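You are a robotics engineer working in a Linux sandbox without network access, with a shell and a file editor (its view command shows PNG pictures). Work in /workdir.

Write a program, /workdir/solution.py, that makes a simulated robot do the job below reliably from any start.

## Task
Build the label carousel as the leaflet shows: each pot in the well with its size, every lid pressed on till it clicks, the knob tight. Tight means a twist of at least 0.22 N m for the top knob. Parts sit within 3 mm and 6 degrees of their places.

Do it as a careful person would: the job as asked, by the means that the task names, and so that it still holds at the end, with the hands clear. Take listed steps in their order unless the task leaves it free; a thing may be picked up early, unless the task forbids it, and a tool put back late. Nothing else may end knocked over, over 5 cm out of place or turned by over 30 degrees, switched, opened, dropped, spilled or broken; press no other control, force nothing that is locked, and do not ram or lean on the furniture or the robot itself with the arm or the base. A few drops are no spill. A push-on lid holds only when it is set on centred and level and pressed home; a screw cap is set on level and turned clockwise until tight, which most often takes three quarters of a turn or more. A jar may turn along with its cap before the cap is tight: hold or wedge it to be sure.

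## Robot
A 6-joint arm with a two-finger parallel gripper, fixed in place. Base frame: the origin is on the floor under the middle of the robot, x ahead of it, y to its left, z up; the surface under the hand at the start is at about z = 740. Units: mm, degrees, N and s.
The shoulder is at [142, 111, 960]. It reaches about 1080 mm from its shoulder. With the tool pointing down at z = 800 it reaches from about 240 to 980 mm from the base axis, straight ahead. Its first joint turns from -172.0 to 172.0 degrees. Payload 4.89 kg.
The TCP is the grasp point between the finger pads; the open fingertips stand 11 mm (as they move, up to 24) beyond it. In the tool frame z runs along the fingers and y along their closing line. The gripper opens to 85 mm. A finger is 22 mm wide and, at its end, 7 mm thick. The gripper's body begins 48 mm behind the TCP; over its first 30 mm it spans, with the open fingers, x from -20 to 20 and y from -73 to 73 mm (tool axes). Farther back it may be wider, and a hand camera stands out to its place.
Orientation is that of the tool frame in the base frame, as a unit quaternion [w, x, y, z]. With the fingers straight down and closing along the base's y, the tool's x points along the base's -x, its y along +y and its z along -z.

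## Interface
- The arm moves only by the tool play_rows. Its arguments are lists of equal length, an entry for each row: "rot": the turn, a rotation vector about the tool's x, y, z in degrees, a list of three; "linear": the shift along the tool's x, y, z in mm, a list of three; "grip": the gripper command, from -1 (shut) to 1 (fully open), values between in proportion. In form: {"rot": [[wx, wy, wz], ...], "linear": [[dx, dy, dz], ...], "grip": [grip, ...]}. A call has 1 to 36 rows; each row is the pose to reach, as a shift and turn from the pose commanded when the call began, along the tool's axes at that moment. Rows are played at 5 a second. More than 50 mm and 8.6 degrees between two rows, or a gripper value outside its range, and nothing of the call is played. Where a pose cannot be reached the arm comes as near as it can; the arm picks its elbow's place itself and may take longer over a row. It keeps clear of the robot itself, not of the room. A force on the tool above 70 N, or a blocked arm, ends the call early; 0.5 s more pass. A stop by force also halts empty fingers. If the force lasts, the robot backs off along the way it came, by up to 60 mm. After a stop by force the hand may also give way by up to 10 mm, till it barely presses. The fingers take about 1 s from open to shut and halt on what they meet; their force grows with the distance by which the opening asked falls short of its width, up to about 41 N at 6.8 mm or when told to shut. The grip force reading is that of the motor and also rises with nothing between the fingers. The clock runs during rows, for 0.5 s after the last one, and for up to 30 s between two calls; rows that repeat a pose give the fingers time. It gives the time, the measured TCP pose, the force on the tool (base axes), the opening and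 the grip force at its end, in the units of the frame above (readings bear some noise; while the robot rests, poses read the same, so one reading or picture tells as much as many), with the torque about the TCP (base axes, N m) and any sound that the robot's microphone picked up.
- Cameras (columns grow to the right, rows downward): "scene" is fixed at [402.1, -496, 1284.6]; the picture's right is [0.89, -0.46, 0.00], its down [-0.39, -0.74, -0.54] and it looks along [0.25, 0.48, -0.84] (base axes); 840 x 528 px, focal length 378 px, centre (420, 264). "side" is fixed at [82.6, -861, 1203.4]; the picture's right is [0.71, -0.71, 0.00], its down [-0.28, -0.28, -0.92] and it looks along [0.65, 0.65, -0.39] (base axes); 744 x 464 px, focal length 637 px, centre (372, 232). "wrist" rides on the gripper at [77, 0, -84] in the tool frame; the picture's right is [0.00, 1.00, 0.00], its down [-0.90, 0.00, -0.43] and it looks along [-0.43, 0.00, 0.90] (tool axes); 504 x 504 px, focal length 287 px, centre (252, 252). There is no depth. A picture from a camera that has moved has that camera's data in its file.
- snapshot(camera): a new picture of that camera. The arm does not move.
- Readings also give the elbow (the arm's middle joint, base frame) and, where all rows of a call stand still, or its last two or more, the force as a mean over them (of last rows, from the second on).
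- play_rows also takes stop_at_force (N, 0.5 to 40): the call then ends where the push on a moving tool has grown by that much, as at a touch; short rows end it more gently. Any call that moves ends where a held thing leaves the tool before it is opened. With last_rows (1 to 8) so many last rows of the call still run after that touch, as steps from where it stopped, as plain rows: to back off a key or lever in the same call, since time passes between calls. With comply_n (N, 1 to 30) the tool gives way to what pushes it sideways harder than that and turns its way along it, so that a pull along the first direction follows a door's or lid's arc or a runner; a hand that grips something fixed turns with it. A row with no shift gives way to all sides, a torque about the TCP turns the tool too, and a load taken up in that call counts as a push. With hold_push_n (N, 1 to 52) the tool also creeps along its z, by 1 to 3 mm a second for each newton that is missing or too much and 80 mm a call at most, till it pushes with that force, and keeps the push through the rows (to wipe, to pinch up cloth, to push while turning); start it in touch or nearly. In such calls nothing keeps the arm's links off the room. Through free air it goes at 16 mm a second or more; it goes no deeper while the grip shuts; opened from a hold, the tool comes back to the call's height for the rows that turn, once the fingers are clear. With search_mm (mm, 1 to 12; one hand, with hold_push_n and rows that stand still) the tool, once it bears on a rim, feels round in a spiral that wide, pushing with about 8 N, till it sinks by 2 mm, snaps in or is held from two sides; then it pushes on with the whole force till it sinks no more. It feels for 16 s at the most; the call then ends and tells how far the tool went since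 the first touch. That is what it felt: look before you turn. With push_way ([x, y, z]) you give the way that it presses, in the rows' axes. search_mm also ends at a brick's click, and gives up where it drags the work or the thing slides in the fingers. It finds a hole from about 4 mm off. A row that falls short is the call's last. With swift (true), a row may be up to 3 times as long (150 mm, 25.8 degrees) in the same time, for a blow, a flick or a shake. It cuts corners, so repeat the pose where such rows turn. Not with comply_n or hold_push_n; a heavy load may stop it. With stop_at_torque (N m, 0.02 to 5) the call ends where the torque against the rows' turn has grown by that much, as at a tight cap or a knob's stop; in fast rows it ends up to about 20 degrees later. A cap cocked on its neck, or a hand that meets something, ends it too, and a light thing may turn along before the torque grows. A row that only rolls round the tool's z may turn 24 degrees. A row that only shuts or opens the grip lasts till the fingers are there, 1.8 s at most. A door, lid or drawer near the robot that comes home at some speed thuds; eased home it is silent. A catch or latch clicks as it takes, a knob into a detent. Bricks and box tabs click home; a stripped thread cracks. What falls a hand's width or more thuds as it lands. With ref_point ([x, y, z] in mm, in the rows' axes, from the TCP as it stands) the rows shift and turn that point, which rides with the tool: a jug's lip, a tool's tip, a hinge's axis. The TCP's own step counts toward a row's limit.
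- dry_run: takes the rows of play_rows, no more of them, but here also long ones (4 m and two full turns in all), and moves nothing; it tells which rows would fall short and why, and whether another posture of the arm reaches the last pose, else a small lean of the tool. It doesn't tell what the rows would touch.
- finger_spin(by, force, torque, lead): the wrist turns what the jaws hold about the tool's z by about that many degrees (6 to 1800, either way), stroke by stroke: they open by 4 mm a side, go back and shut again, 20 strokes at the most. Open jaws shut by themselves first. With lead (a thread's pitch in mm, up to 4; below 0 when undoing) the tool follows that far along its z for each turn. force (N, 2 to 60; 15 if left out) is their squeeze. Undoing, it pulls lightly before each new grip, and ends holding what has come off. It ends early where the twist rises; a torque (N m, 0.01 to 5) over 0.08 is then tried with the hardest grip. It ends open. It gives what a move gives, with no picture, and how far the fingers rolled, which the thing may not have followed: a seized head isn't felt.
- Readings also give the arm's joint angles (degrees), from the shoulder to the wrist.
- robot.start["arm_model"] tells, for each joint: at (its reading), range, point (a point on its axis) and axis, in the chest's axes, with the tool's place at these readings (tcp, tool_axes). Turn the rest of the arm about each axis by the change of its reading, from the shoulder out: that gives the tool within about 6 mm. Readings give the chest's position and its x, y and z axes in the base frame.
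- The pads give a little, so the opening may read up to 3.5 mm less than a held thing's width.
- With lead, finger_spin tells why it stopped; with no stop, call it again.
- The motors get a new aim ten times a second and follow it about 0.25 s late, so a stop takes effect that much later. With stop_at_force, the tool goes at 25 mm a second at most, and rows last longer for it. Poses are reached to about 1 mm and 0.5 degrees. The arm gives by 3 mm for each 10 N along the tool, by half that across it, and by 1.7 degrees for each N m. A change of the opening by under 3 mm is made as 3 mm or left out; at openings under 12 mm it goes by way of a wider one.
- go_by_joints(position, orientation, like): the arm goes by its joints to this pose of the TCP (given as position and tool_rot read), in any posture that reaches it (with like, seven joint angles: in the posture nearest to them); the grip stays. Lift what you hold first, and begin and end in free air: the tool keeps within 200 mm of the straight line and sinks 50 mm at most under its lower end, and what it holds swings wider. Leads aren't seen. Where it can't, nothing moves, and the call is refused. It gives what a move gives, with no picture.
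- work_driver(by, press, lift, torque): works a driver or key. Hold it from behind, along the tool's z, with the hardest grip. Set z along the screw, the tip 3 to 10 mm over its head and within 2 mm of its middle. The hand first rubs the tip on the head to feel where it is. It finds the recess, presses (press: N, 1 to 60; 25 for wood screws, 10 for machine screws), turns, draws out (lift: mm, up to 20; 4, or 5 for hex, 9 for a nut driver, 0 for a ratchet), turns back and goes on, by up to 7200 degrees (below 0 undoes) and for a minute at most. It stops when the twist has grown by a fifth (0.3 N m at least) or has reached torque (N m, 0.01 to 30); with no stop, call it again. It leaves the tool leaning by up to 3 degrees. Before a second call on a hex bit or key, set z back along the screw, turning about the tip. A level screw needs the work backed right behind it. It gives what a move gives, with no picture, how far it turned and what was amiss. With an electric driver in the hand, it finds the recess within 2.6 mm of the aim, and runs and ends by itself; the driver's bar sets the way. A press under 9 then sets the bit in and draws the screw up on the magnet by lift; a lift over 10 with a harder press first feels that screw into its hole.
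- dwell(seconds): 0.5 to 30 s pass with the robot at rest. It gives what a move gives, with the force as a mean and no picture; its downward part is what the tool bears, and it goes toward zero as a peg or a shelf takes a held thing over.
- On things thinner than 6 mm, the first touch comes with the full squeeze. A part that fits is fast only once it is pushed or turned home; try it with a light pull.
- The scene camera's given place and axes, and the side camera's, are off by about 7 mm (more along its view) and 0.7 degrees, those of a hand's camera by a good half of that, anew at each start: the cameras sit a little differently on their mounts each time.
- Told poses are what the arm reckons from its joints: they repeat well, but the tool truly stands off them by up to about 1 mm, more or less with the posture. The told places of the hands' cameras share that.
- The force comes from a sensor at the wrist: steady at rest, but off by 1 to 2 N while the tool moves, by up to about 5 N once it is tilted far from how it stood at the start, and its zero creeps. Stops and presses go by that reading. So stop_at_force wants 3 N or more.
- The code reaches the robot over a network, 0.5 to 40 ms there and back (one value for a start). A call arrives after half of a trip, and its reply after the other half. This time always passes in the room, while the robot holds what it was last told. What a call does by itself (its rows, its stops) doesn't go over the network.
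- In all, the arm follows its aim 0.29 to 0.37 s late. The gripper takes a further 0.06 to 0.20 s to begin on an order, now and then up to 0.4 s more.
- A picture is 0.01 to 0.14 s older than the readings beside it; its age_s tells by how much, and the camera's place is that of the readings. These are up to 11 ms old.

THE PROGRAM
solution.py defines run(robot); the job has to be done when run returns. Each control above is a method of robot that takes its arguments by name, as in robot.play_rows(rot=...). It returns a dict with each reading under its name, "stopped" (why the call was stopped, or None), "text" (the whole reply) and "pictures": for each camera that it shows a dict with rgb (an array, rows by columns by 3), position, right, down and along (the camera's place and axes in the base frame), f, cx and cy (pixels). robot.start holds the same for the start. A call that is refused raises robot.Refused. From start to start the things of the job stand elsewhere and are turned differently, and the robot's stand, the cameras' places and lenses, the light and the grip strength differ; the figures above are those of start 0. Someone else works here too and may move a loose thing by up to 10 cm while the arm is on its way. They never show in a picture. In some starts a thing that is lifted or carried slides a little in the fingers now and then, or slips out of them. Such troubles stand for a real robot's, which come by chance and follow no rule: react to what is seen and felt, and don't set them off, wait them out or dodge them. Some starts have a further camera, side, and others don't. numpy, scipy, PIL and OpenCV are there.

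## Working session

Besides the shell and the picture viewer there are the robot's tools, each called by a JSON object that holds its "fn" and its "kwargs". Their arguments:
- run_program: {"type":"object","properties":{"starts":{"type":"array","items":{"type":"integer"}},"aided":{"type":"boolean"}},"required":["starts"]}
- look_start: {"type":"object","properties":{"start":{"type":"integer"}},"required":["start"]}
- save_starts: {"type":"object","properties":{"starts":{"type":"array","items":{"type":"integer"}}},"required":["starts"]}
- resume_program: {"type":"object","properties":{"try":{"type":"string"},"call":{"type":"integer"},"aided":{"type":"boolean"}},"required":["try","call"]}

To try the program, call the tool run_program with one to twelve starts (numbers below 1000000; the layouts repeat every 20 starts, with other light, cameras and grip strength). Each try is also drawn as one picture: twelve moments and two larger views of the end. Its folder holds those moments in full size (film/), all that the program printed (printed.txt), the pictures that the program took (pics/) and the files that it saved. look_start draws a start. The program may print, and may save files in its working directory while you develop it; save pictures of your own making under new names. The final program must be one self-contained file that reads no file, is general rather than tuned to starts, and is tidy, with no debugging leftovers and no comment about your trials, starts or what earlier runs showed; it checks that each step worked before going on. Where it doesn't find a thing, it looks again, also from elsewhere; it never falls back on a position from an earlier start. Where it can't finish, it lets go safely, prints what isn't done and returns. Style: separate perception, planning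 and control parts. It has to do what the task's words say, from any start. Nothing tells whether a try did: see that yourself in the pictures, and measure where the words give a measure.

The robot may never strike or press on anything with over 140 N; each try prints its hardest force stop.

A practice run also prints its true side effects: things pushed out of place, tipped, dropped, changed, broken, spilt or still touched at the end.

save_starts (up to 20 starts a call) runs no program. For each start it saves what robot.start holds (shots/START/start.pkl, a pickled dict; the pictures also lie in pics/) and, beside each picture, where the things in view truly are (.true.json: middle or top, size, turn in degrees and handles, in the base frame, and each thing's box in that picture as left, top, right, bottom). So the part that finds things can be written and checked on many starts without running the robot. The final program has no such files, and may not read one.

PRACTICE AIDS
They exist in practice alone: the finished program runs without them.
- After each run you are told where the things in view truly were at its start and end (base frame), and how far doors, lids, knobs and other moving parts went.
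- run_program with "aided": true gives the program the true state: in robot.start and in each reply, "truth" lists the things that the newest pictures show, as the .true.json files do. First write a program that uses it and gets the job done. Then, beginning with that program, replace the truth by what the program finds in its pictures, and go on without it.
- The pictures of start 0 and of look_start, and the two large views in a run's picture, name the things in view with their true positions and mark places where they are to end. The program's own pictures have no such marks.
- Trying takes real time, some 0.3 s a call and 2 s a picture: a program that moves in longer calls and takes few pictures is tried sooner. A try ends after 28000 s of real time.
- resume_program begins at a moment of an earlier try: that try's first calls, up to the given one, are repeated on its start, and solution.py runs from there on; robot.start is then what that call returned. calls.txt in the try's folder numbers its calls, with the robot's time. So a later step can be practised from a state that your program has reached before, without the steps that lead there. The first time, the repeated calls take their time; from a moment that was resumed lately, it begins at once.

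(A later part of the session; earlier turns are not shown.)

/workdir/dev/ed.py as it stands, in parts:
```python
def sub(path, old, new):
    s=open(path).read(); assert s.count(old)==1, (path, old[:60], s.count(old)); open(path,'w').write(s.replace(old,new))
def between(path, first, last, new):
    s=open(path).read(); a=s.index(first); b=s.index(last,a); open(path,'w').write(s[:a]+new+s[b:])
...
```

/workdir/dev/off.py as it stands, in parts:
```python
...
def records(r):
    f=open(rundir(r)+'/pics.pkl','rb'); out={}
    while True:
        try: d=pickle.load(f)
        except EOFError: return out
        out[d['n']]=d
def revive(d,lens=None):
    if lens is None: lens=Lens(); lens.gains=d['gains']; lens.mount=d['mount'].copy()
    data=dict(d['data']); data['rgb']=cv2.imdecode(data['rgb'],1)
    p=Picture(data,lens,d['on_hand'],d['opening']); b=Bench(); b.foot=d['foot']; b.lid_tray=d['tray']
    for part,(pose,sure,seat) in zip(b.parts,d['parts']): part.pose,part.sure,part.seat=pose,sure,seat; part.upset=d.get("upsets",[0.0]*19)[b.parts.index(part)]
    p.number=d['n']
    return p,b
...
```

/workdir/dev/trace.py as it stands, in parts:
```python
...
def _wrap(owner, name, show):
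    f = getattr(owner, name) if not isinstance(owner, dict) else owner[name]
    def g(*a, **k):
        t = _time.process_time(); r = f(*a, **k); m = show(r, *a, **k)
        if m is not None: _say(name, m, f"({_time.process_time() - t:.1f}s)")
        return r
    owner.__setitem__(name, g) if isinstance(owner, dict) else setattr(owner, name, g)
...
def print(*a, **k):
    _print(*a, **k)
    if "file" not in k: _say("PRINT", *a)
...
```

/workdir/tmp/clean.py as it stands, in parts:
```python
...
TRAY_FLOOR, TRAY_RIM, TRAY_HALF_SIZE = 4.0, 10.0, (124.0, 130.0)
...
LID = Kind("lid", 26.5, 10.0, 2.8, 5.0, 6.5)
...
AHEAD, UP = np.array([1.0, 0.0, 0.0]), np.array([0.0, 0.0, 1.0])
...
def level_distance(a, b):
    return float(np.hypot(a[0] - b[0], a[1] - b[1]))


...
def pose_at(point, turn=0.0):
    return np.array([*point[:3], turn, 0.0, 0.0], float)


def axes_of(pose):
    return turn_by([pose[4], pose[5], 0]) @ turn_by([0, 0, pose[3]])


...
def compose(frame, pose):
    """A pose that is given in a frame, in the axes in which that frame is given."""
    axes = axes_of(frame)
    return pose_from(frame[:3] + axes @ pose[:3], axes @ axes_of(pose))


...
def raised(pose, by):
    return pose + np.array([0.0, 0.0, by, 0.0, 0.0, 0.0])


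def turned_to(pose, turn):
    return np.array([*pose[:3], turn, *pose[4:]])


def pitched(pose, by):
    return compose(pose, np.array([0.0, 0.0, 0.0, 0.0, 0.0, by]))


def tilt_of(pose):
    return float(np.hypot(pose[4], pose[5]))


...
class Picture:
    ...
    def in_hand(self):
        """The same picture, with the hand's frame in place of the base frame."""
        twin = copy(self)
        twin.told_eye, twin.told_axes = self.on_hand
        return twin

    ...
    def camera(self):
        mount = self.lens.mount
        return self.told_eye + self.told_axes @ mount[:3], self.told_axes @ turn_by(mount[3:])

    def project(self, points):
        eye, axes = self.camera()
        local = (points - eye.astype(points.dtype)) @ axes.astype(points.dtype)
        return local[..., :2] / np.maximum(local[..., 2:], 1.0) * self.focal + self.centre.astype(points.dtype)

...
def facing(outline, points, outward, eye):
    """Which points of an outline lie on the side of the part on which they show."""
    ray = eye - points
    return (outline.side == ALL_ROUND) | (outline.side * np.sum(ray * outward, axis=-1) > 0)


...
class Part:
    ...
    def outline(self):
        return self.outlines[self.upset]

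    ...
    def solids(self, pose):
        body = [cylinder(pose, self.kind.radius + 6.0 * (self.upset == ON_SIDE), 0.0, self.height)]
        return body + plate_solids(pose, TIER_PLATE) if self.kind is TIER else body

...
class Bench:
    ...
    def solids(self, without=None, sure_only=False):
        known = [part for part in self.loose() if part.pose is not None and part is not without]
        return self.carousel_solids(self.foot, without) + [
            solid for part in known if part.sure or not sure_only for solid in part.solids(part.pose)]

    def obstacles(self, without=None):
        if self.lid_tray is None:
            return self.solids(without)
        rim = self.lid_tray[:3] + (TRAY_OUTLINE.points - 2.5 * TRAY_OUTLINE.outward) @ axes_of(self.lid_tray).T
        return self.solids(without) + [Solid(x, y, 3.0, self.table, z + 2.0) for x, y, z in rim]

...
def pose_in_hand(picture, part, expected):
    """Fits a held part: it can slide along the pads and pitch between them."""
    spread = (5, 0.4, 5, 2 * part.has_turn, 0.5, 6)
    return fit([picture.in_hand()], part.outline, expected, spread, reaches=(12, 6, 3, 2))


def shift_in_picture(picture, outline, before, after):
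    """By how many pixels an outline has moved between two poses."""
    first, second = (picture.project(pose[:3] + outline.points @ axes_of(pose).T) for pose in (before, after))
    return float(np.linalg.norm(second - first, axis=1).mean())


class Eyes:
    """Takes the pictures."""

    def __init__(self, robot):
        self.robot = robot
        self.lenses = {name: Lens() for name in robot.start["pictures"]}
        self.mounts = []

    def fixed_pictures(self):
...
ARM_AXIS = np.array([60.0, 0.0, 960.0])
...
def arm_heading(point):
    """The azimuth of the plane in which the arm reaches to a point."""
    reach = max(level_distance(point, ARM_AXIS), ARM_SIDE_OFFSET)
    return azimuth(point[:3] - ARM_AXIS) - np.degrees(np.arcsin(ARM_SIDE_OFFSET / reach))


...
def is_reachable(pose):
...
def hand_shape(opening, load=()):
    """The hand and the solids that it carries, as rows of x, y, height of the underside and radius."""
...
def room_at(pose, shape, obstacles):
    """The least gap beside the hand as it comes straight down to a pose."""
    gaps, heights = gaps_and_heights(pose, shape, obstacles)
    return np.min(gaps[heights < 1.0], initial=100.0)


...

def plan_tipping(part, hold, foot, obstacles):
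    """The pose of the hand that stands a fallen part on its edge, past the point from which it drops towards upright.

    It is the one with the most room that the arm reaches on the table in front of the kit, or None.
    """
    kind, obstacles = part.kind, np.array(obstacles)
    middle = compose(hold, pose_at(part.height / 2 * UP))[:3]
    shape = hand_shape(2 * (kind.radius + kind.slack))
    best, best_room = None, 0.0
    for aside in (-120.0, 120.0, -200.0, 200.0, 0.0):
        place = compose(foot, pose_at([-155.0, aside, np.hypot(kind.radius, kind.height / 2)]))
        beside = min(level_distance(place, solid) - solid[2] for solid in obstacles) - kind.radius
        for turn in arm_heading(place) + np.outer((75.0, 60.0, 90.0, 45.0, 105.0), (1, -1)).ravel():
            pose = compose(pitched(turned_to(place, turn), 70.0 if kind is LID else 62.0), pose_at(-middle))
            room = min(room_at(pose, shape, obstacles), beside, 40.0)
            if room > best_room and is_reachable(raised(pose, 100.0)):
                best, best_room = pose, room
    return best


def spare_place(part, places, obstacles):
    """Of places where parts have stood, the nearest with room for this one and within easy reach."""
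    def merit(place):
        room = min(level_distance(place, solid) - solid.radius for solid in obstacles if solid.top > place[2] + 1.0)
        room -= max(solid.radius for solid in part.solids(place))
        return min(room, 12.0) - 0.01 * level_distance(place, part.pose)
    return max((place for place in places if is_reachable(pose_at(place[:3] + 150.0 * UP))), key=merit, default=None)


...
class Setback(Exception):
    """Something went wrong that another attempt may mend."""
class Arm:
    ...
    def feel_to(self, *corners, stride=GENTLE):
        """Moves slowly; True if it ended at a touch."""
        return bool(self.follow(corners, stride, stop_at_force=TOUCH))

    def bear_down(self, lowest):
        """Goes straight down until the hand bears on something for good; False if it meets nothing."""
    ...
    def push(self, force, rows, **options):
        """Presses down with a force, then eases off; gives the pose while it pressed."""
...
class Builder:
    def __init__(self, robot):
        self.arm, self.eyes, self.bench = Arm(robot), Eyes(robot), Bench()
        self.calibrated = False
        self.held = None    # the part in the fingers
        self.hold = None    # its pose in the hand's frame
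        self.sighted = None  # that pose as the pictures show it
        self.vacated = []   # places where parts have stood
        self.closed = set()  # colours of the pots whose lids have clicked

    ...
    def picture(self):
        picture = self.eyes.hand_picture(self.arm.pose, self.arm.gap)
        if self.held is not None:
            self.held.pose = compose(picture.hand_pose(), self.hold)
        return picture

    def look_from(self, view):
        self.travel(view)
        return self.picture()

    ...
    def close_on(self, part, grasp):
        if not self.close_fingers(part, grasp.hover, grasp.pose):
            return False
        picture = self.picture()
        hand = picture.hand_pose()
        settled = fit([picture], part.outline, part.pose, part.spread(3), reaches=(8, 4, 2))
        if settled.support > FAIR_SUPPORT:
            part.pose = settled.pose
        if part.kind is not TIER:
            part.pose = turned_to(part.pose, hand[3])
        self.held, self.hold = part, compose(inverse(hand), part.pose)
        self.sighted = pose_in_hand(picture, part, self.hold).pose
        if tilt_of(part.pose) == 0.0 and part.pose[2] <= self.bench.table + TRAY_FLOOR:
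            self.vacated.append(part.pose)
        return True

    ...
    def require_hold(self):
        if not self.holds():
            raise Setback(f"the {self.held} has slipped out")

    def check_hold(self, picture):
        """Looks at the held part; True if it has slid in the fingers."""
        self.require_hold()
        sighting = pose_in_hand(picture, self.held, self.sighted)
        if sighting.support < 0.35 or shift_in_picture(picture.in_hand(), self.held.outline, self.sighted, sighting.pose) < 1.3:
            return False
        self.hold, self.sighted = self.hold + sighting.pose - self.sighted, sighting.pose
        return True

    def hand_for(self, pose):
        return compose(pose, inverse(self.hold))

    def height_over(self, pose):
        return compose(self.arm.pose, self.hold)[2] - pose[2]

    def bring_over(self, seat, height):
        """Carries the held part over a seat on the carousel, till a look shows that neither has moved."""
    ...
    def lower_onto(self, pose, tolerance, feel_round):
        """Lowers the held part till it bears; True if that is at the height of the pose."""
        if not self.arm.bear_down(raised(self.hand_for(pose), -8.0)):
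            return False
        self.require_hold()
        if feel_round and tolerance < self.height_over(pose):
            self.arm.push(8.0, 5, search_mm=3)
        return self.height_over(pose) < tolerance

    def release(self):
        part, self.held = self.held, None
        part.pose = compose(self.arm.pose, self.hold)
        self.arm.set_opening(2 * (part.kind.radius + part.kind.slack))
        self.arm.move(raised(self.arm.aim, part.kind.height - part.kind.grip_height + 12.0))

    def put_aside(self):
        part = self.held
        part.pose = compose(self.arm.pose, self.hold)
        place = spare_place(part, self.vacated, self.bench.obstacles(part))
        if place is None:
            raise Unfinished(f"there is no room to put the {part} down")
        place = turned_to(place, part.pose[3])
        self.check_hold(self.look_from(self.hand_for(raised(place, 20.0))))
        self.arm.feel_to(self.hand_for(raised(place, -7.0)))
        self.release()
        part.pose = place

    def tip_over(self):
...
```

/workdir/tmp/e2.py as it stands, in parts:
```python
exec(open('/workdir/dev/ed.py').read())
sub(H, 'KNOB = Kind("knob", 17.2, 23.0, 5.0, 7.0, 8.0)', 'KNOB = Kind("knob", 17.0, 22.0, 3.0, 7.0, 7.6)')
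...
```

```bash
cd /workdir; cat dev/trace.py dev/build.sh dev/sum.sh dev/ed.py dev/v.py; cat tmp/t10.py
```

```text
# ---- development tracing (not part of the final program)
import time as _time, pickle as _pickle, sys as _sys, traceback as _tb
np.set_printoptions(precision=1, suppress=True, linewidth=220)
_log = open("log.txt", "w")
_state = {"n": 0, "calls": 0, "clock": 0.0, "b": None}
def _say(*a):
    print(f"[{_state['calls']:3d} {_state['clock']:6.1f}]", *a, file=_log, flush=True)
_rng, _dropped = np.random.default_rng(), set()
class _Proxy:
    def __init__(s, r): s._r = r; s.start = r.start; s.Refused = r.Refused
    def __getattr__(s, name):
        f = getattr(s._r, name)
        def call(**kw):
            b = _state["b"]; chance = globals().get("DROP", {}).get(b.held.kind.name, 0) if b and b.held else 0
            if name == "play_rows" and len(kw) == 3 and len(kw["rot"]) >= 6 and b.held not in _dropped and _rng.random() < chance:
                _dropped.add(b.held); k = _rng.integers(1, len(kw["rot"]) - 2); g = kw["grip"][0]
                r = f(rot=kw["rot"][:k + 2], linear=kw["linear"][:k + 2], grip=[g] * k + [min(g + 0.4, 1)] * 2)
                r = f(rot=[[0, 0, 0]], linear=[[0, 0, 0]], grip=[g]); r["stopped"] = "test drop"; _state["calls"] += 2
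                _say("PRINT DROPPED", b.held, r["position"]); return r
            try: r = f(**kw)
            except s.Refused as e:
                _say("REFUSED", name, e); raise
            _state["calls"] += 1
            if name == "snapshot":
                _say("  snap", kw["camera"]); return r
            _state["clock"] = r["clock"]
            w, x, y, z = r["tool_rot"]
            p = pose_from(r["position"], Rotation.from_quat([x, y, z, w]).as_matrix() @ POINTING_DOWN)
            extra = [l[:150] for l in r["text"].split("\n") if not l.startswith(("clock", "position", "tool_rot", "wrist_force", "mean force", "ft_torque", "finger_gap", "gripper_force", "joint", "elbow", "chest"))]
            opt = {k: v for k, v in kw.items() if k not in ("rot", "linear", "grip")}
            _say(f"  {name[:4]} n{len(kw.get('rot', []))}", opt or "", p, "F", r.get("mean force", r["wrist_force"]), "Tz", r["ft_torque"][2], "gap", r["finger_gap"], r["gripper_force"], *extra)
            return r
        return call
def _wrap(owner, name, show):
    f = getattr(owner, name) if not isinstance(owner, dict) else owner[name]
    def g(*a, **k):
        t = _time.process_time(); r = f(*a, **k); m = show(r, *a, **k)
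        if m is not None: _say(name, m, f"({_time.process_time() - t:.1f}s)")
        return r
    owner.__setitem__(name, g) if isinstance(owner, dict) else setattr(owner, name, g)
def _fitshow(r, pics, outline, pose, spread, *a, **k):
    caller = _sys._getframe(2).f_code.co_name
    if caller in ("update", "search", "<listcomp>", "find_upright", "find_lid_tray"): return None
    return f"<{caller}> pics{[getattr(p, 'number', '') for p in pics]} {r.pose} d{r.pose - pose} s{r.support:.2f}"
_wrap(globals(), "fit", _fitshow)
def _picshow(r, eyes, hand, opening):
    r.number = _state["calls"]; b = _state["b"]
    _pickle.dump(dict(n=r.number, data=dict(rgb=cv2.imencode(".png", r.raw)[1], position=r.told_eye, right=r.told_axes[:, 0], down=r.told_axes[:, 1], along=r.told_axes[:, 2], f=r.focal, cx=r.centre[0] + .5, cy=r.centre[1] + .5), on_hand=r.on_hand, opening=opening, gains=r.lens.gains, mount=r.lens.mount, foot=b.bench.foot, parts=[(p.pose, p.sure, p.seat) for p in b.bench.parts], held=None if b.held is None else b.bench.parts.index(b.held), hold=b.hold, tray=b.bench.lid_tray, upsets=[p.upset for p in b.bench.parts]), _pics); _pics.flush()
_pics = open("pics.pkl", "wb")
_wrap(Eyes, "hand_picture", _picshow)
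_wrap(Eyes, "calibrate", lambda r, e, *a: f"mount {np.round(e.lenses['wrist'].mount, 2).tolist()} gains {np.round(e.lenses['wrist'].gains * 255, 2).tolist()}")
_wrap(Bench, "search", lambda r, b, pic, part, levels, *a: f"{part} upset {part.upset} {r.pose} s{r.support:.2f} levels {len(levels)}" if r else None)
_wrap(Bench, "search_fallen", lambda r, b, pic, part: f"FALLEN {part} upset {part.upset} {part.pose}" if part.sure else f"{part} NOT FOUND wide")
_wrap(globals(), "plan_tipping", lambda r, part, hold, *a: f"TIP {part} upset {part.upset} hold {hold} -> {r}")
_wrap(Bench, "update", lambda r, b, pic: "unsure: " + ",".join(str(p) for p in b.loose() if not p.sure))
_wrap(Bench, "find_lid_tray", lambda r, b, pic: f"{b.lid_tray}")
_wrap(globals(), "plan_grasp", lambda r, part, obst, *a: f"{part} at {part.pose} -> {r and r.pose} open {r and r.opening} room {r and round(room_at(r.pose, hand_shape(r.opening), obst), 1)}")
_wrap(Builder, "close_on", lambda r, b, part, *a: f"{part} {r} hold {b.hold}")
_wrap(Builder, "check_hold", lambda r, b, pic: f"SLID hold {b.hold}" if r else None)
_wrap(Builder, "height_over", lambda r, b, pose: f"{r:.1f} off {compose(b.arm.pose, b.hold)[:2] - pose[:2]}")
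_wrap(Builder, "inspect", lambda r, b, part, seat, *a: f"{part} seat {part.seat} off {part.seat[:2] - seat[:2]}")
_wrap(Builder, "touch_top", lambda r, b, top: f"{r:.1f}")
_persist, _init, _run, _print = Builder.persist, Builder.__init__, run, print
def _p(self, name, step):
    _say("=====", name); _persist(self, name, step)
    if name == globals().get("STOP_AFTER"): raise Unfinished("trial ends")
def _flip(b, part, times):
    real = globals()["plan_grasp"]
    def fake(p, obst, wanted, failed=()):
        q = copy(p)
        if p.upset == ON_SIDE: q.pose = turned_to(p.pose, p.pose[3] + 180)
        elif p.kind is LID: q.upset = UPSIDE_DOWN
        return real(q, obst, wanted, failed)
    globals()["plan_grasp"] = fake
    try:
        for i in range(times):
            b.pick(part, b.bench.foot[3]); b.tip_over()
    finally: globals()["plan_grasp"] = real
_steps = Builder.steps
def _s(b):
    s = _steps(b)
    if "FLIPTEST" not in globals(): return s
    d = dict(s); near = lambda: min(b.bench.lids, key=lambda l: 1e9 if l.pose is None or l.seat is not None else level_distance(l.pose, ARM_AXIS))
    return s[:2] + [("flip blue", lambda: _flip(b, b.bench.pots["blue"], 2)), ("blue pot", d["blue pot"]), ("flip lid", lambda: _flip(b, near(), 1)), ("lid of the blue pot", d["lid of the blue pot"])]
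Builder.steps = _s
def _i(self, robot): _init(self, robot); _state["b"] = self
Builder.persist, Builder.__init__ = _p, _i
def print(*a, **k):
    _print(*a, **k)
    if "file" not in k: _say("PRINT", *a)
def run(robot):
    try: _run(_Proxy(robot))
    except Exception: _say(_tb.format_exc()); raise
    _print("clock", _state["clock"], "calls", _state["calls"], "cpu", round(_time.process_time()))
#!/bin/bash
# build.sh [final | extra python line]
cd /workdir
cat src/a_head.py <(echo) src/b_perception.py src/b_world.py src/c_planning.py src/d_control.py src/e_job.py > tmp/clean.py
if [ "$1" = final ]; then cp tmp/clean.py solution.py; else cat tmp/clean.py dev/trace.py > solution.py; [ -n "$1" ] && echo "$1" >> solution.py; fi
python -m py_compile solution.py && wc -l tmp/clean.py
#!/bin/bash
# sum.sh run-glob : the notable events of tries
for d in /workdir/runs/$1*; do echo "#### $(basename $d)"; awk '/=====/{step=$0; sub(/.*===== /,"",step); next} /SLID|FALLEN|TIP|PRINT|REFUSED|Traceback|Error|NOT FOUND|search_mm|left the tool|close_on.*False|thud|crack|<find_plate>/{ print substr(step ": " $0,1,'${2:-200}') }' $d/log.txt | grep -v "^finding the foot.*find_plate"; grep -h "touch_top" $d/log.txt | awk '{printf "%s ", $(NF-1)}'; echo; tail -n 1 $d/printed.txt; done
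def sub(path, old, new):
    s=open(path).read(); assert s.count(old)==1, (path, old[:60], s.count(old)); open(path,'w').write(s.replace(old,new))
def between(path, first, last, new):
    s=open(path).read(); a=s.index(first); b=s.index(last,a); open(path,'w').write(s[:a]+new+s[b:])
H,P,W,L,C,J=('/workdir/src/'+n+'.py' for n in 'a_head b_perception b_world c_planning d_control e_job'.split())
# v.py run scale cols n... : pictures with the believed parts drawn (env PLAIN=1: nothing drawn, CROP)
exec(open('/workdir/dev/off.py').read())
R=records(sys.argv[1]); S=float(sys.argv[2]); ims=[]; ns=[int(n) for n in sys.argv[4:]]
crop=tuple(map(int,os.environ['CROP'].split(','))) if 'CROP' in os.environ else None
for n in ns:
    p,b=revive(R[n]); items=[]
    if not os.environ.get('PLAIN'):
        o,_,h=b.top_plate(); items=[(o,raised(b.foot,h),b.solids())]
        for i,q in enumerate(b.parts):
            if i==R[n]['held']: items.append((q.outline,compose(p.hand_pose(),R[n]['hold'])))
            elif q.pose is not None: items.append((q.outline,q.pose,b.solids(q)))
    ims.append(draw(p,items,S,crop))
sheet(ims,int(sys.argv[3]),labels=ns)
exec(open('/workdir/dev/off.py').read())
ims=[]
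for s in range(20):
    st=pickle.load(open(f'/workdir/shots/{s}/start.pkl','rb')); p=Picture(st['pictures']['scene'],Lens())
    f=glob.glob(f'/workdir/shots/{s}/pics/*scene.true.json')[0]; d=json.load(open(f)); T=d if isinstance(d,list) else d.get('things',d)
    t=[t for t in T if 'foot' in json.dumps(t)[:60]][0]
    if s==0: print(t)
    mid=t.get('middle'); turn=[v for k,v in t.items() if 'turn' in k][0]
    foot=pose_at([mid[0],mid[1],740],turn+90)
    xs,ys=np.meshgrid(np.arange(-360,340,2.5),np.arange(420,-420,-2.5))
    P=foot[:3]+np.stack([xs,ys,0*xs],-1)@axes_of(foot).T
    im=cv2.remap(p.raw,p.project(P).astype(np.float32),None,cv2.INTER_LINEAR).copy()
    for x,y in ((-160, -120), (-160, 120), (-160, -200), (-160, 200), (-185, 0), (195, 0)):
        cv2.circle(im,(int((x+360)/2.5),int((420-y)/2.5)),int((85 if y==0 else 30)/2.5),(255,0,0),1)
    ims.append(im)
sheet(ims,7,labels=list(range(20)))
```

```bash
cd /workdir; sed -i "s/mid=t.get('middle'); turn=\[v for k,v in t.items() if 'turn' in k\]\[0\]/mid=t['centre']; turn=t['yaw']/" tmp/t10.py; python tmp/t10.py; cat dev/off.py
```

```text
{'name': 'carousel foot', 'centre': [641.0, -222.0, 804.0], 'size': [170.0, 170.0, 128.0], 'yaw': -94.0, 'tilt': 0, 'foot_top_z': [740.0, 868.0], 'box': [419, 215, 519, 308]}
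import pickle,json,glob,time,sys,os
exec(''.join(open(f'/workdir/src/{n}.py').read() for n in 'a_head b_perception b_world c_planning d_control e_job'.split()))
np.set_printoptions(precision=2,suppress=True,linewidth=200)
def qR(q): return Rotation.from_quat([q[1],q[2],q[3],q[0]]).as_matrix()
def rundir(r): return sorted(glob.glob(f'/workdir/runs/{int(r):03d}_*'))[0] if str(r).isdigit() else r
def records(r):
    f=open(rundir(r)+'/pics.pkl','rb'); out={}
    while True:
        try: d=pickle.load(f)
        except EOFError: return out
        out[d['n']]=d
def revive(d,lens=None):
    if lens is None: lens=Lens(); lens.gains=d['gains']; lens.mount=d['mount'].copy()
    data=dict(d['data']); data['rgb']=cv2.imdecode(data['rgb'],1)
    p=Picture(data,lens,d['on_hand'],d['opening']); b=Bench(); b.foot=d['foot']; b.lid_tray=d['tray']
    for part,(pose,sure,seat) in zip(b.parts,d['parts']): part.pose,part.sure,part.seat=pose,sure,seat; part.upset=d.get("upsets",[0.0]*19)[b.parts.index(part)]
    p.number=d['n']
    return p,b
def draw(pic,items=(),S=2,crop=None,mask=False):
    im=cv2.resize(pic.raw,None,fx=S,fy=S,interpolation=cv2.INTER_CUBIC).copy()
    if mask:
        m=cv2.resize(pic.image('free'),None,fx=S,fy=S,interpolation=cv2.INTER_NEAREST)==0; im[m,0]=np.clip(im[m,0].astype(int)+50,0,255)
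    for it in items:
        o,pose=it[:2]; sol=it[2] if len(it)>2 else ()
        m=match_edges(pic,o,pose,2,sol); ax=axes_of(pose); P=pose[:3]+o.points@ax.T; px=pic.project(P)
        sh=facing(o,P,o.outward@ax.T,pic.camera()[0])&~hidden(P,pic.camera()[0],sol); good=np.zeros(len(P),bool); good[m.index[np.abs(edge_errors(pic,o,pose,m))<1.2]]=True
        for p,g in zip(px[sh],good[sh]):
            if np.abs(p).max()<5000: cv2.circle(im,tuple(np.round(((p+.5)*S-.5)*16).astype(int).tolist()),16,(0,255,0) if g else (255,0,255),-1,cv2.LINE_AA,4)
    if crop: im=im[int(crop[1]*S):int(crop[3]*S),int(crop[0]*S):int(crop[2]*S)]
    return np.ascontiguousarray(im)
def sheet(ims,cols,out='/workdir/tmp/a.png',labels=None):
    H=max(i.shape[0] for i in ims);W=max(i.shape[1] for i in ims)
    ims=[cv2.copyMakeBorder(i,0,H-i.shape[0],0,W-i.shape[1],0) for i in ims]
    for i,l in zip(ims,labels or []): cv2.putText(i,str(l),(4,14),0,.5,(255,255,0),1)
    while len(ims)%cols: ims.append(ims[0]*0)
    cv2.imwrite(out,np.vstack([np.hstack(ims[i:i+cols]) for i in range(0,len(ims),cols)])[...,::-1])
```

View /workdir/tmp/a.png

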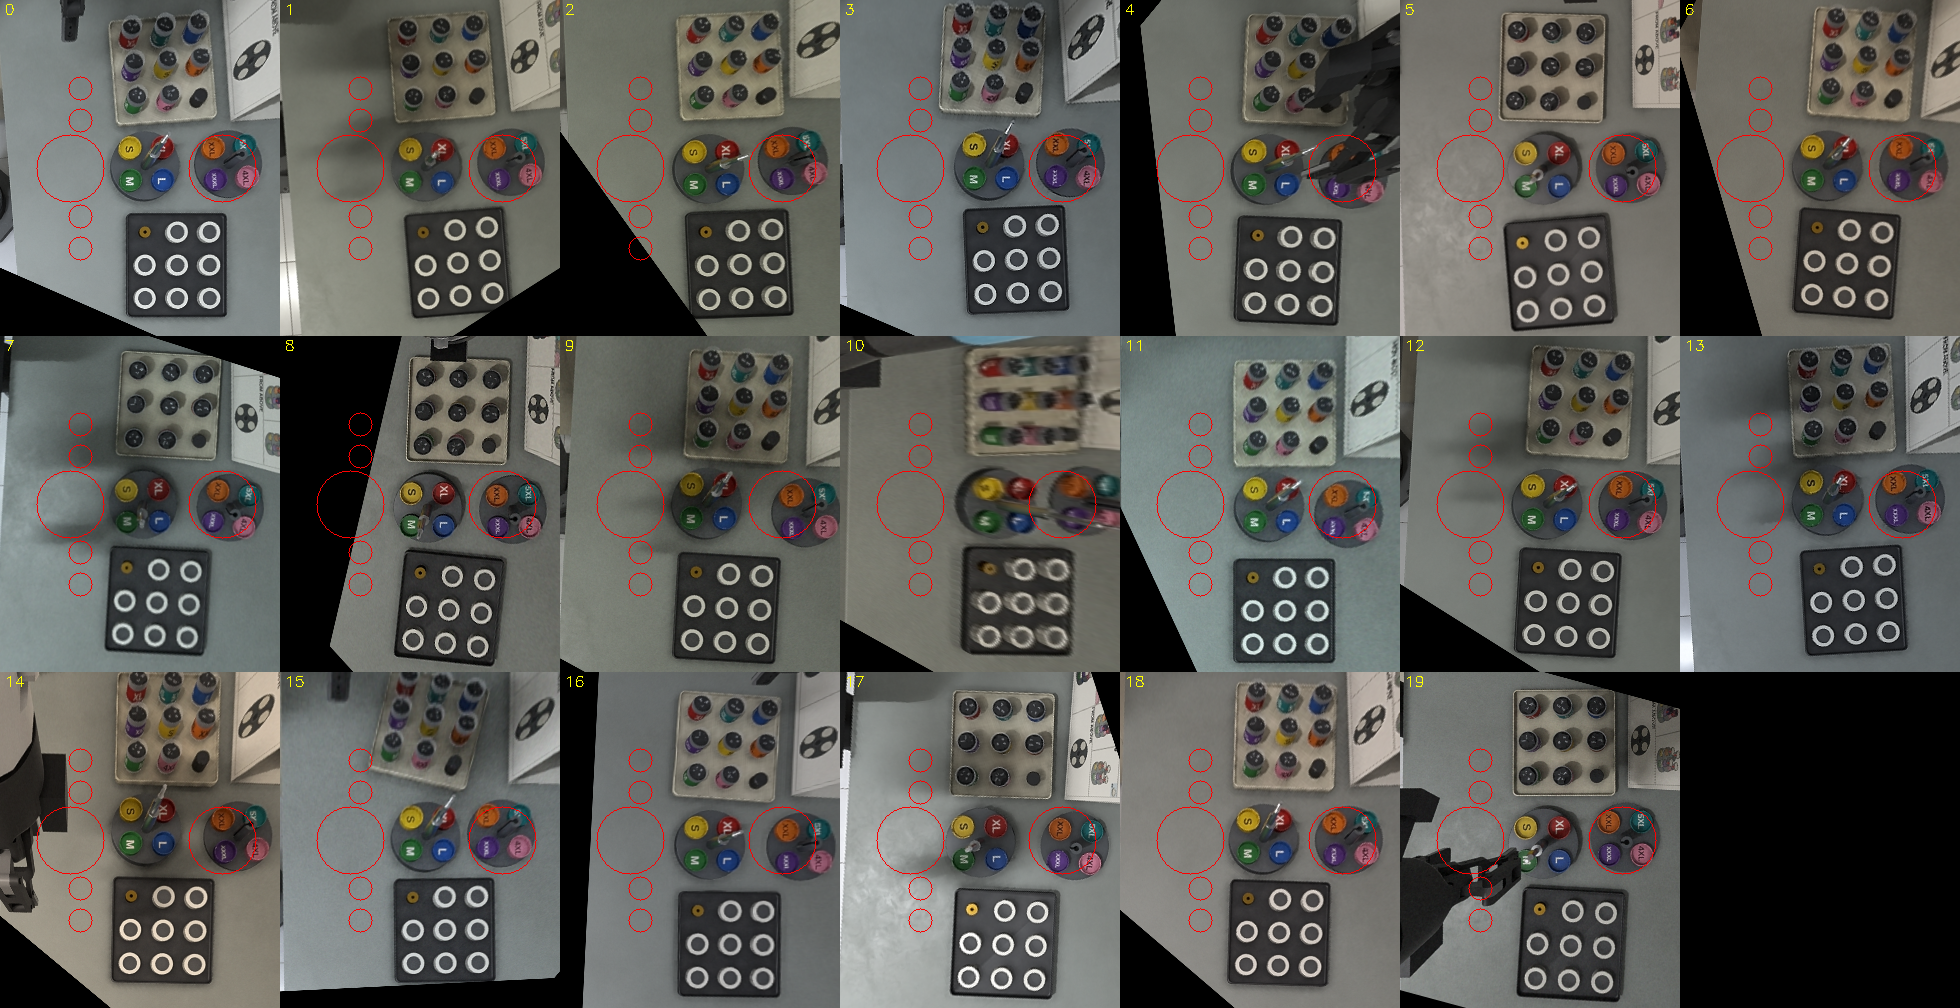

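```bash
cd /workdir; cat > tmp/e1.py <<'EOF'
exec(open('/workdir/dev/ed.py').read())
between(L,'def plan_tipping(','def spare_place(','''def front_places(foot):
    """Places on the table between the robot and the kit."""
    places = [(-160, -120), (-160, 120), (-180, -200), (-180, 200), (-185, 0)]
    return [compose(foot, pose_at([x, y, 0.0])) for x, y in places]


def room_round(place, radius, obstacles):
    return min(level_distance(place, solid) - solid.radius for solid in obstacles) - radius


def plan_tipping(part, hold, foot, obstacles):
    """The pose of the hand that stands a fallen part on its edge, past the point from which it drops towards upright.

    It is the one with the most room in front of the kit, or None.
    """
    kind = part.kind
    middle = compose(hold, pose_at(part.height / 2 * UP))[:3]
    shape = hand_shape(2 * (kind.radius + kind.slack))
    best, best_room = None, 0.0
    for place in front_places(foot):
        on_edge, beside = raised(place, np.hypot(kind.radius, kind.height / 2)), room_round(place, kind.radius, obstacles)
        for turn in arm_heading(place) + np.outer((75.0, 60.0, 90.0, 45.0, 105.0), (1, -1)).ravel():
            pose = compose(pitched(turned_to(on_edge, turn), 70.0 if kind is LID else 62.0), pose_at(-middle))
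            room = min(room_at(pose, shape, obstacles), beside, 40.0)
            if room > best_room and is_reachable(raised(pose, 100.0)):
                best, best_room = pose, room
    return best


''')
s=open(L).read(); s=s[:s.index('def spare_place(')]+'''def spare_place(part, foot, obstacles):
    """The place in front of the kit where a part has most room and the shortest way to go, or None."""
    radius = max(solid.radius for solid in part.solids(part.pose))
    best, best_merit = None, -np.inf
    for place in front_places(foot):
        room = room_round(place, radius, obstacles)
        merit = min(room, 30.0) - 0.01 * level_distance(place, part.pose)
        if room > 5.0 and merit > best_merit and is_reachable(raised(place, 150.0)):
            best, best_merit = turned_to(place, part.pose[3]), merit
    return best
'''; open(L,'w').write(s)
sub(J,'''        self.vacated = []   # places where parts have stood
''','')
sub(J,'''        if tilt_of(part.pose) == 0.0 and part.pose[2] <= self.bench.table + TRAY_FLOOR:
            self.vacated.append(part.pose)
''','')
sub(J,'''        place = spare_place(part, self.vacated, self.bench.obstacles(part))
''','''        place = spare_place(part, self.bench.foot, self.bench.obstacles(part))
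''')
sub(J,'''        place = turned_to(place, part.pose[3])
        self.check_hold(self.look_from(self.hand_for(raised(place, 20.0))))
        self.arm.feel_to(self.hand_for(raised(place, -7.0)))
        self.release()
''','''        self.check_hold(self.look_from(self.hand_for(raised(place, 20.0))))
        if not self.arm.feel_to(self.hand_for(raised(place, -10.0))):
            raise Setback(f"there is nothing to set the {part} down on")
        self.release()
''')
sub(J,'''    def height_over(self, pose):
        return compose(self.arm.pose, self.hold)[2] - pose[2]

''','')
between(J,'        if not self.arm.bear_down(raised(self.hand_for(pose), -8.0)):','    def release(','''        seated = self.hand_for(pose)
        if not self.arm.bear_down(raised(seated, -8.0)):
            return False
        self.require_hold()
        reached = self.arm.pose
        if feel_round and reached[2] > seated[2] + tolerance:
            reached = self.arm.push(8.0, 5, search_mm=3)
        return reached[2] < seated[2] + tolerance

''')
sub('/workdir/dev/trace.py','''_wrap(Builder, "height_over", lambda r, b, pose: f"{r:.1f} off {compose(b.arm.pose, b.hold)[:2] - pose[:2]}")''','''_wrap(Builder, "lower_onto", lambda r, b, pose, *a, **k: f"{r} off {compose(b.arm.pose, b.hold)[:3] - pose[:3]}")
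_wrap(globals(), "spare_place", lambda r, part, *a: f"ASIDE {part} -> {r}")''')
EOF
python tmp/e1.py; sed -i 's/SLID|FALLEN|TIP/SLID|FALLEN|ASIDE|TIP/' dev/sum.sh
cat > tmp/t11.py <<'EOF'
exec(open('/workdir/dev/off.py').read())
def new_shift(picture, outline, before, after):
    pts=[pose[:3] + outline.points @ axes_of(pose).T for pose in (before, after)]
    shown=facing(outline,pts[0],outline.outward@axes_of(before).T,picture.camera()[0])
    d=(picture.project(pts[1])-picture.project(pts[0]))[shown]
    return np.linalg.norm(d.mean(axis=0)), np.linalg.norm(d,axis=1).mean()
rows=[]
for d in sorted(glob.glob('/workdir/runs/025_*')+glob.glob('/workdir/runs/017_*')):
    R=records(d); ns=sorted(R); sighted=None
    for a,n in zip(ns,ns[1:]):
        if R[n]['held'] is None: sighted=None; continue
        p,b=revive(R[n]); part=b.parts[R[n]['held']]
        if sighted is None:
            pa,_=revive(R[a]); sighted=pose_in_hand(pa,part,R[n]['hold']).pose
        s=pose_in_hand(p,part,sighted); old=shift_in_picture(p.in_hand(),part.outline,sighted,s.pose); new=new_shift(p.in_hand(),part.outline,sighted,s.pose)
        rows.append((part.kind.name,old,*new))
        if max(old,*new)>0.9: print(d[-15:],n,part,f's{s.support:.2f} old {old:.2f} mean {new[0]:.2f} vis {new[1]:.2f}',s.pose-sighted)
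        if s.support>.35 and old>1.3: sighted=s.pose
print(len(rows))
EOF
python tmp/t11.py
```

```text
uns/017_start33 52 green pot s0.90 old 1.07 mean 0.30 vis 0.54 [-0.63 -0.08  1.68  0.   -0.14 -0.46]
uns/017_start33 196 tier s0.68 old 4.51 mean 3.86 vis 4.49 [-0.83  0.09 -2.47 -1.11  0.29  0.76]
uns/017_start33 271 purple pot s0.92 old 1.20 mean 0.49 vis 0.64 [-0.53  0.14  1.72  0.    0.1  -0.53]
uns/017_start34 52 green pot s0.93 old 1.30 mean 0.39 vis 0.65 [-0.56 -0.07  1.81  0.   -0.07 -0.62]
uns/017_start34 265 purple pot s0.90 old 2.01 mean 0.66 vis 0.99 [-0.7   0.11  2.6   0.    0.19 -1.05]
uns/017_start35 36 blue pot s0.90 old 1.04 mean 0.40 vis 0.51 [-0.2  -0.08  1.21  0.   -0.07 -0.65]
uns/017_start35 52 green pot s0.93 old 1.49 mean 0.53 vis 0.74 [-0.5  -0.03  1.9   0.   -0.02 -0.79]
uns/017_start35 266 purple pot s0.92 old 2.09 mean 0.74 vis 1.03 [-0.7   0.08  2.68  0.    0.07 -1.15]
uns/017_start36 48 blue pot s0.92 old 0.96 mean 0.34 vis 0.48 [-0.39 -0.12  1.35  0.   -0.14 -0.57]
uns/017_start36 80 red pot s0.95 old 1.01 mean 0.07 vis 0.68 [ 1.16 -0.03 -1.95  0.    0.03  0.05]
uns/017_start36 280 purple pot s0.88 old 1.05 mean 0.43 vis 0.56 [-0.42  0.11  1.45  0.    0.01 -0.53]
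uns/017_start36 313 orange pot s0.95 old 6.38 mean 5.97 vis 6.02 [-0.71 -0.04 -3.57  0.    0.05 -0.01]
uns/017_start37 52 green pot s0.93 old 1.18 mean 0.39 vis 0.59 [-0.55 -0.07  1.74  0.   -0.   -0.58]
uns/017_start37 265 purple pot s0.88 old 1.46 mean 0.51 vis 0.73 [-0.53  0.08  2.02  0.    0.13 -0.86]
uns/017_start38 36 blue pot s0.90 old 1.66 mean 0.53 vis 0.82 [-0.69 -0.09  2.22  0.   -0.08 -0.83]
uns/017_start38 54 green pot s0.93 old 1.96 mean 0.62 vis 1.00 [-0.91 -0.02  2.62  0.   -0.06 -0.81]
uns/017_start38 270 purple pot s0.92 old 1.99 mean 0.67 vis 0.98 [-0.75  0.14  2.57  0.    0.15 -1.03]
uns/017_start38 288 teal pot s0.63 old 1.52 mean 0.72 vis 0.80 [-0.69 -0.03 -0.8   0.    0.04  1.53]
uns/017_start38 307 orange pot s0.97 old 0.99 mean 0.26 vis 0.51 [-0.6   0.    1.45  0.    0.03 -0.33]
uns/017_start39 52 green pot s0.95 old 1.02 mean 0.31 vis 0.51 [-0.46 -0.03  1.51  0.   -0.09 -0.38]
uns/017_start39 269 purple pot s0.91 old 1.92 mean 0.69 vis 1.01 [-0.77  0.09  2.76  0.    0.1  -0.77]
uns/017_start40 36 blue pot s0.83 old 1.05 mean 0.29 vis 0.53 [-0.51 -0.04  1.42  0.   -0.03 -0.41]
uns/017_start40 52 green pot s0.88 old 1.78 mean 0.68 vis 0.99 [-0.82 -0.19  2.25  0.   -0.12 -0.53]
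uns/017_start40 75 red pot s0.89 old 1.16 mean 0.47 vis 0.62 [-0.43 -0.13  1.3   0.   -0.01 -0.43]
uns/017_start40 230 knob s0.76 old 0.93 mean 0.12 vis 0.40 [ 0.21  0.    0.17  0.   -0.01 -2.41]
uns/017_start40 271 purple pot s0.88 old 2.17 mean 0.76 vis 1.11 [-0.82  0.06  2.76  0.    0.12 -0.95]
uns/017_start40 290 teal pot s0.65 old 0.97 mean 0.56 vis 0.59 [-0.64  0.11 -0.24  0.    0.13  0.98]
uns/017_start41 56 green pot s0.93 old 1.24 mean 0.41 vis 0.64 [-0.55 -0.08  1.72  0.   -0.15 -0.48]
uns/017_start41 194 tier s0.79 old 6.95 mean 0.64 vis 6.80 [ 0.48  0.02 -0.42 -3.35  0.08  0.39]
uns/017_start41 251 pink pot s0.74 old 3.29 mean 3.04 vis 3.08 [-0.21 -0.06 -2.02  0.   -0.03 -0.1 ]
uns/017_start41 270 purple pot s0.95 old 1.34 mean 0.41 vis 0.65 [-0.57  0.11  1.88  0.    0.07 -0.6 ]
uns/017_start42 258 purple pot s0.90 old 1.46 mean 0.53 vis 0.72 [-0.45  0.1   1.86  0.    0.13 -0.85]
uns/017_start43 49 blue pot s0.88 old 1.20 mean 0.29 vis 0.59 [-0.75 -0.01  1.94  0.   -0.04 -0.52]
uns/017_start43 65 green pot s0.92 old 1.22 mean 0.36 vis 0.64 [-0.78 -0.06  1.95  0.   -0.1  -0.4 ]
uns/017_start43 222 collar s0.78 old 0.95 mean 0.95 vis 0.95 [-0.42  0.09 -0.02  0.   -0.02 -0.39]
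uns/017_start43 279 purple pot s0.87 old 1.44 mean 0.53 vis 0.72 [-0.54  0.12  1.92  0.    0.16 -0.74]
uns/017_start43 298 teal pot s0.61 old 1.19 mean 0.70 vis 0.71 [-0.65  0.04 -0.52  0.    0.04  1.12]
uns/017_start44 264 purple pot s0.93 old 1.24 mean 0.43 vis 0.60 [-0.29  0.12  1.5   0.    0.09 -0.7 ]
/025_start10054 276 purple pot s0.92 old 1.22 mean 0.43 vis 0.60 [-0.41  0.06  1.53  0.    0.05 -0.68]
s/025_start1045 53 green pot s0.93 old 1.33 mean 0.37 vis 0.69 [-0.71 -0.03  2.02  0.   -0.16 -0.45]
s/025_start1045 72 red pot s0.83 old 0.90 mean 0.40 vis 0.50 [ 0.31 -0.06  0.59  0.    0.04 -0.88]
s/025_start1045 269 purple pot s0.86 old 1.87 mean 0.63 vis 0.97 [-0.8   0.11  2.65  0.    0.11 -0.75]
/025_start11055 36 blue pot s0.92 old 0.90 mean 0.37 vis 0.45 [-0.04 -0.11  0.89  0.   -0.15 -0.67]
/025_start11055 52 green pot s0.95 old 0.96 mean 0.37 vis 0.48 [-0.22 -0.02  1.12  0.   -0.08 -0.56]
/025_start11055 266 purple pot s0.95 old 2.18 mean 0.75 vis 1.07 [-0.7   0.1   2.71  0.    0.02 -1.18]
/025_start12056 52 green pot s0.93 old 1.05 mean 0.30 vis 0.55 [-0.6  -0.03  1.65  0.   -0.15 -0.3 ]
/025_start12056 69 red pot s0.88 old 0.96 mean 0.47 vis 0.57 [ 0.63  0.01  0.32  0.    0.11 -1.1 ]
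/025_start12056 264 purple pot s0.88 old 1.54 mean 0.54 vis 0.79 [-0.66  0.15  2.26  0.    0.1  -0.62]
s/025_start2046 48 green pot s0.94 old 13.45 mean 12.42 vis 12.59 [-0.71 -0.01 -8.86  0.   -0.18 -0.77]
s/025_start2046 261 purple pot s0.92 old 1.17 mean 0.44 vis 0.59 [-0.34  0.18  1.51  0.    0.16 -0.64]
s/025_start2046 315 lid s0.86 old 1.22 mean 0.08 vis 0.98 [-0.81 -0.03  0.64  0.   -0.17  3.42]
s/025_start3047 36 blue pot s0.93 old 1.26 mean 0.45 vis 0.63 [-0.47 -0.1   1.61  0.   -0.06 -0.62]
s/025_start3047 52 green pot s0.91 old 1.16 mean 0.33 vis 0.58 [-0.55 -0.01  1.59  0.   -0.11 -0.5 ]
s/025_start3047 265 purple pot s0.91 old 2.02 mean 0.65 vis 1.00 [-0.69  0.13  2.53  0.    0.09 -1.02]
s/025_start3047 300 orange pot s0.95 old 0.96 mean 0.29 vis 0.54 [-0.59 -0.06  1.37  0.   -0.09 -0.24]
s/025_start4048 52 green pot s0.92 old 1.27 mean 0.38 vis 0.66 [-0.74 -0.07  1.9   0.   -0.15 -0.46]
s/025_start4048 268 purple pot s0.88 old 1.53 mean 0.53 vis 0.80 [-0.73  0.09  2.13  0.    0.09 -0.62]
s/025_start4048 270 purple pot s0.90 old 0.99 mean 0.31 vis 0.51 [-0.53  0.1   1.41  0.    0.07 -0.39]
s/025_start5049 48 green pot s0.91 old 1.30 mean 0.42 vis 0.65 [-0.57 -0.04  1.84  0.   -0.07 -0.64]
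s/025_start5049 193 tier s0.59 old 4.98 mean 4.23 vis 5.06 [ 0.3   0.02  3.74 -0.2   0.28  0.96]
s/025_start6050 32 blue pot s0.92 old 1.48 mean 0.54 vis 0.75 [-0.4  -0.08  1.76  0.   -0.12 -0.76]
s/025_start6050 54 green pot s0.93 old 0.98 mean 0.32 vis 0.49 [-0.37  0.    1.28  0.   -0.04 -0.47]
s/025_start6050 227 knob s0.73 old 1.05 mean 0.18 vis 0.47 [ 0.05 -0.04  0.41  0.    0.01 -2.72]
s/025_start6050 267 purple pot s0.92 old 1.65 mean 0.59 vis 0.84 [-0.55  0.09  2.08  0.    0.04 -0.82]
s/025_start7051 60 green pot s0.86 old 1.76 mean 0.55 vis 0.93 [-1.05 -0.13  2.61  0.   -0.19 -0.5 ]
s/025_start7051 62 green pot s0.90 old 1.45 mean 0.40 vis 0.74 [-0.83 -0.01  2.08  0.   -0.15 -0.52]
s/025_start7051 76 green pot s0.91 old 1.14 mean 0.65 vis 0.70 [ 0.06 -0.14  0.91  0.   -0.17 -0.59]
s/025_start7051 83 green pot s0.98 old 1.98 mean 0.46 vis 1.20 [ 1.67  0.07 -3.2   0.    0.04  0.13]
s/025_start7051 97 green pot s0.89 old 2.79 mean 0.83 vis 1.44 [-1.55 -0.19  4.1   0.   -0.19 -0.98]
s/025_start7051 319 purple pot s0.88 old 2.59 mean 0.85 vis 1.29 [-1.12  0.09  3.49  0.    0.18 -1.17]
s/025_start7051 415 lid s0.70 old 4.03 mean 4.12 vis 4.19 [-0.1   0.02 -2.74  0.   -0.11  0.65]
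s/025_start8052 64 red pot s0.92 old 1.01 mean 0.31 vis 0.65 [ 0.92 -0.09 -1.62  0.   -0.07  0.09]
s/025_start8052 263 purple pot s0.90 old 1.40 mean 0.52 vis 0.70 [-0.42  0.1   1.66  0.    0.13 -0.78]
s/025_start9053 36 blue pot s0.91 old 1.38 mean 0.74 vis 0.84 [-0.3  -0.14  1.57  0.   -0.13 -0.47]
s/025_start9053 54 green pot s0.95 old 0.92 mean 0.34 vis 0.48 [-0.36 -0.1   1.28  0.   -0.16 -0.39]
s/025_start9053 266 purple pot s0.93 old 1.89 mean 0.65 vis 0.96 [-0.68  0.1   2.65  0.    0.08 -0.91]
512
```

```bash
cd /workdir; cat > tmp/e2.py <<'EOF'
exec(open('/workdir/dev/ed.py').read())
between(W,'def shift_in_picture(','class Eyes','''def shift_in_picture(picture, outline, before, after):
    """By how many pixels the edges that face the camera have moved between two poses."""
    first, second = (pose[:3] + outline.points @ axes_of(pose).T for pose in (before, after))
    shown = facing(outline, first, outline.outward @ axes_of(before).T, picture.camera()[0])
    return float(np.linalg.norm(picture.project(second) - picture.project(first), axis=1)[shown].mean())


''')
sub(J,'''        if sighting.support < 0.35 or shift_in_picture(picture.in_hand(), self.held.outline, self.sighted, sighting.pose) < 1.3:
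''','''        shift = shift_in_picture(picture.in_hand(), self.held.outline, self.sighted, sighting.pose)
        if sighting.support < 0.35 or shift < 1.7:
''')
EOF
python tmp/e2.py; cat > tmp/t12.py <<'EOF'
exec(open('/workdir/dev/off.py').read())
for s in range(20):
    f=glob.glob(f'/workdir/shots/{s}/pics/*scene.true.json')[0]; d=json.load(open(f)); T=d if isinstance(d,list) else d.get('things',d)
    t=[t for t in T if 'foot' in json.dumps(t)[:60]][0]
    foot=pose_at([*t['centre'][:2],740],t['yaw']+90)
    print(s,foot[:4],[int(np.hypot(*p[:2])) for p in front_places(foot)],[int(np.hypot(*(p[:2]-ARM_AXIS[:2]))) for p in front_places(foot)])
EOF
python tmp/t12.py; dev/build.sh
```

```text
0 [ 641. -222.  740.   -4.] [577, 498, 606, 475, 502] [529, 439, 563, 415, 448]
1 [ 545. -331.  740.   -5.] [575, 442, 621, 400, 478] [538, 389, 589, 343, 435]
2 [ 591. -388.  740.   -2.] [659, 508, 708, 455, 557] [622, 457, 675, 401, 515]
3 [ 613. -287.  740.   -2.] [602, 484, 642, 447, 511] [558, 428, 604, 388, 462]
4 [ 644. -281.  740.    2.] [635, 508, 677, 465, 541] [590, 451, 637, 406, 491]
5 [375. 503. 740.  88.] [595, 427, 650, 370, 486] [546, 395, 598, 347, 443]
6 [ 588. -390.  740.    4.] [679, 505, 735, 443, 570] [642, 456, 702, 391, 529]
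7 [335. 506. 740.  94.] [585, 406, 644, 345, 473] [539, 376, 594, 324, 431]
8 [427. 539. 740.  92.] [672, 488, 731, 422, 559] [624, 452, 680, 392, 514]
9 [ 591. -375.  740.    3.] [666, 500, 720, 441, 559] [629, 450, 687, 387, 517]
10 [437. 496. 740.  91.] [653, 462, 715, 394, 539] [603, 423, 662, 360, 491]
11 [ 617. -167.  740.    0.] [539, 459, 570, 438, 463] [489, 399, 526, 378, 407]
12 [ 539. -387.  740.    3.] [643, 463, 701, 400, 531] [609, 416, 671, 349, 493]
13 [ 604. -375.  740.   -3.] [654, 513, 700, 465, 556] [616, 461, 666, 409, 512]
14 [ 558. -279.  740.    1.] [567, 427, 614, 383, 467] [526, 372, 579, 325, 421]
15 [ 660. -141.  740.   -1.] [560, 502, 584, 487, 494] [508, 442, 536, 428, 437]
16 [ 605. -330.  740.    0.] [632, 492, 679, 444, 534] [592, 438, 643, 387, 488]
17 [330. 487. 740.  93.] [566, 388, 625, 328, 454] [519, 357, 574, 307, 411]
18 [ 608. -192.  740.    2.] [552, 450, 589, 421, 467] [504, 391, 547, 361, 413]
19 [380. 505. 740.  90.] [607, 432, 664, 371, 496] [559, 398, 613, 346, 452]
1564 tmp/clean.py
```

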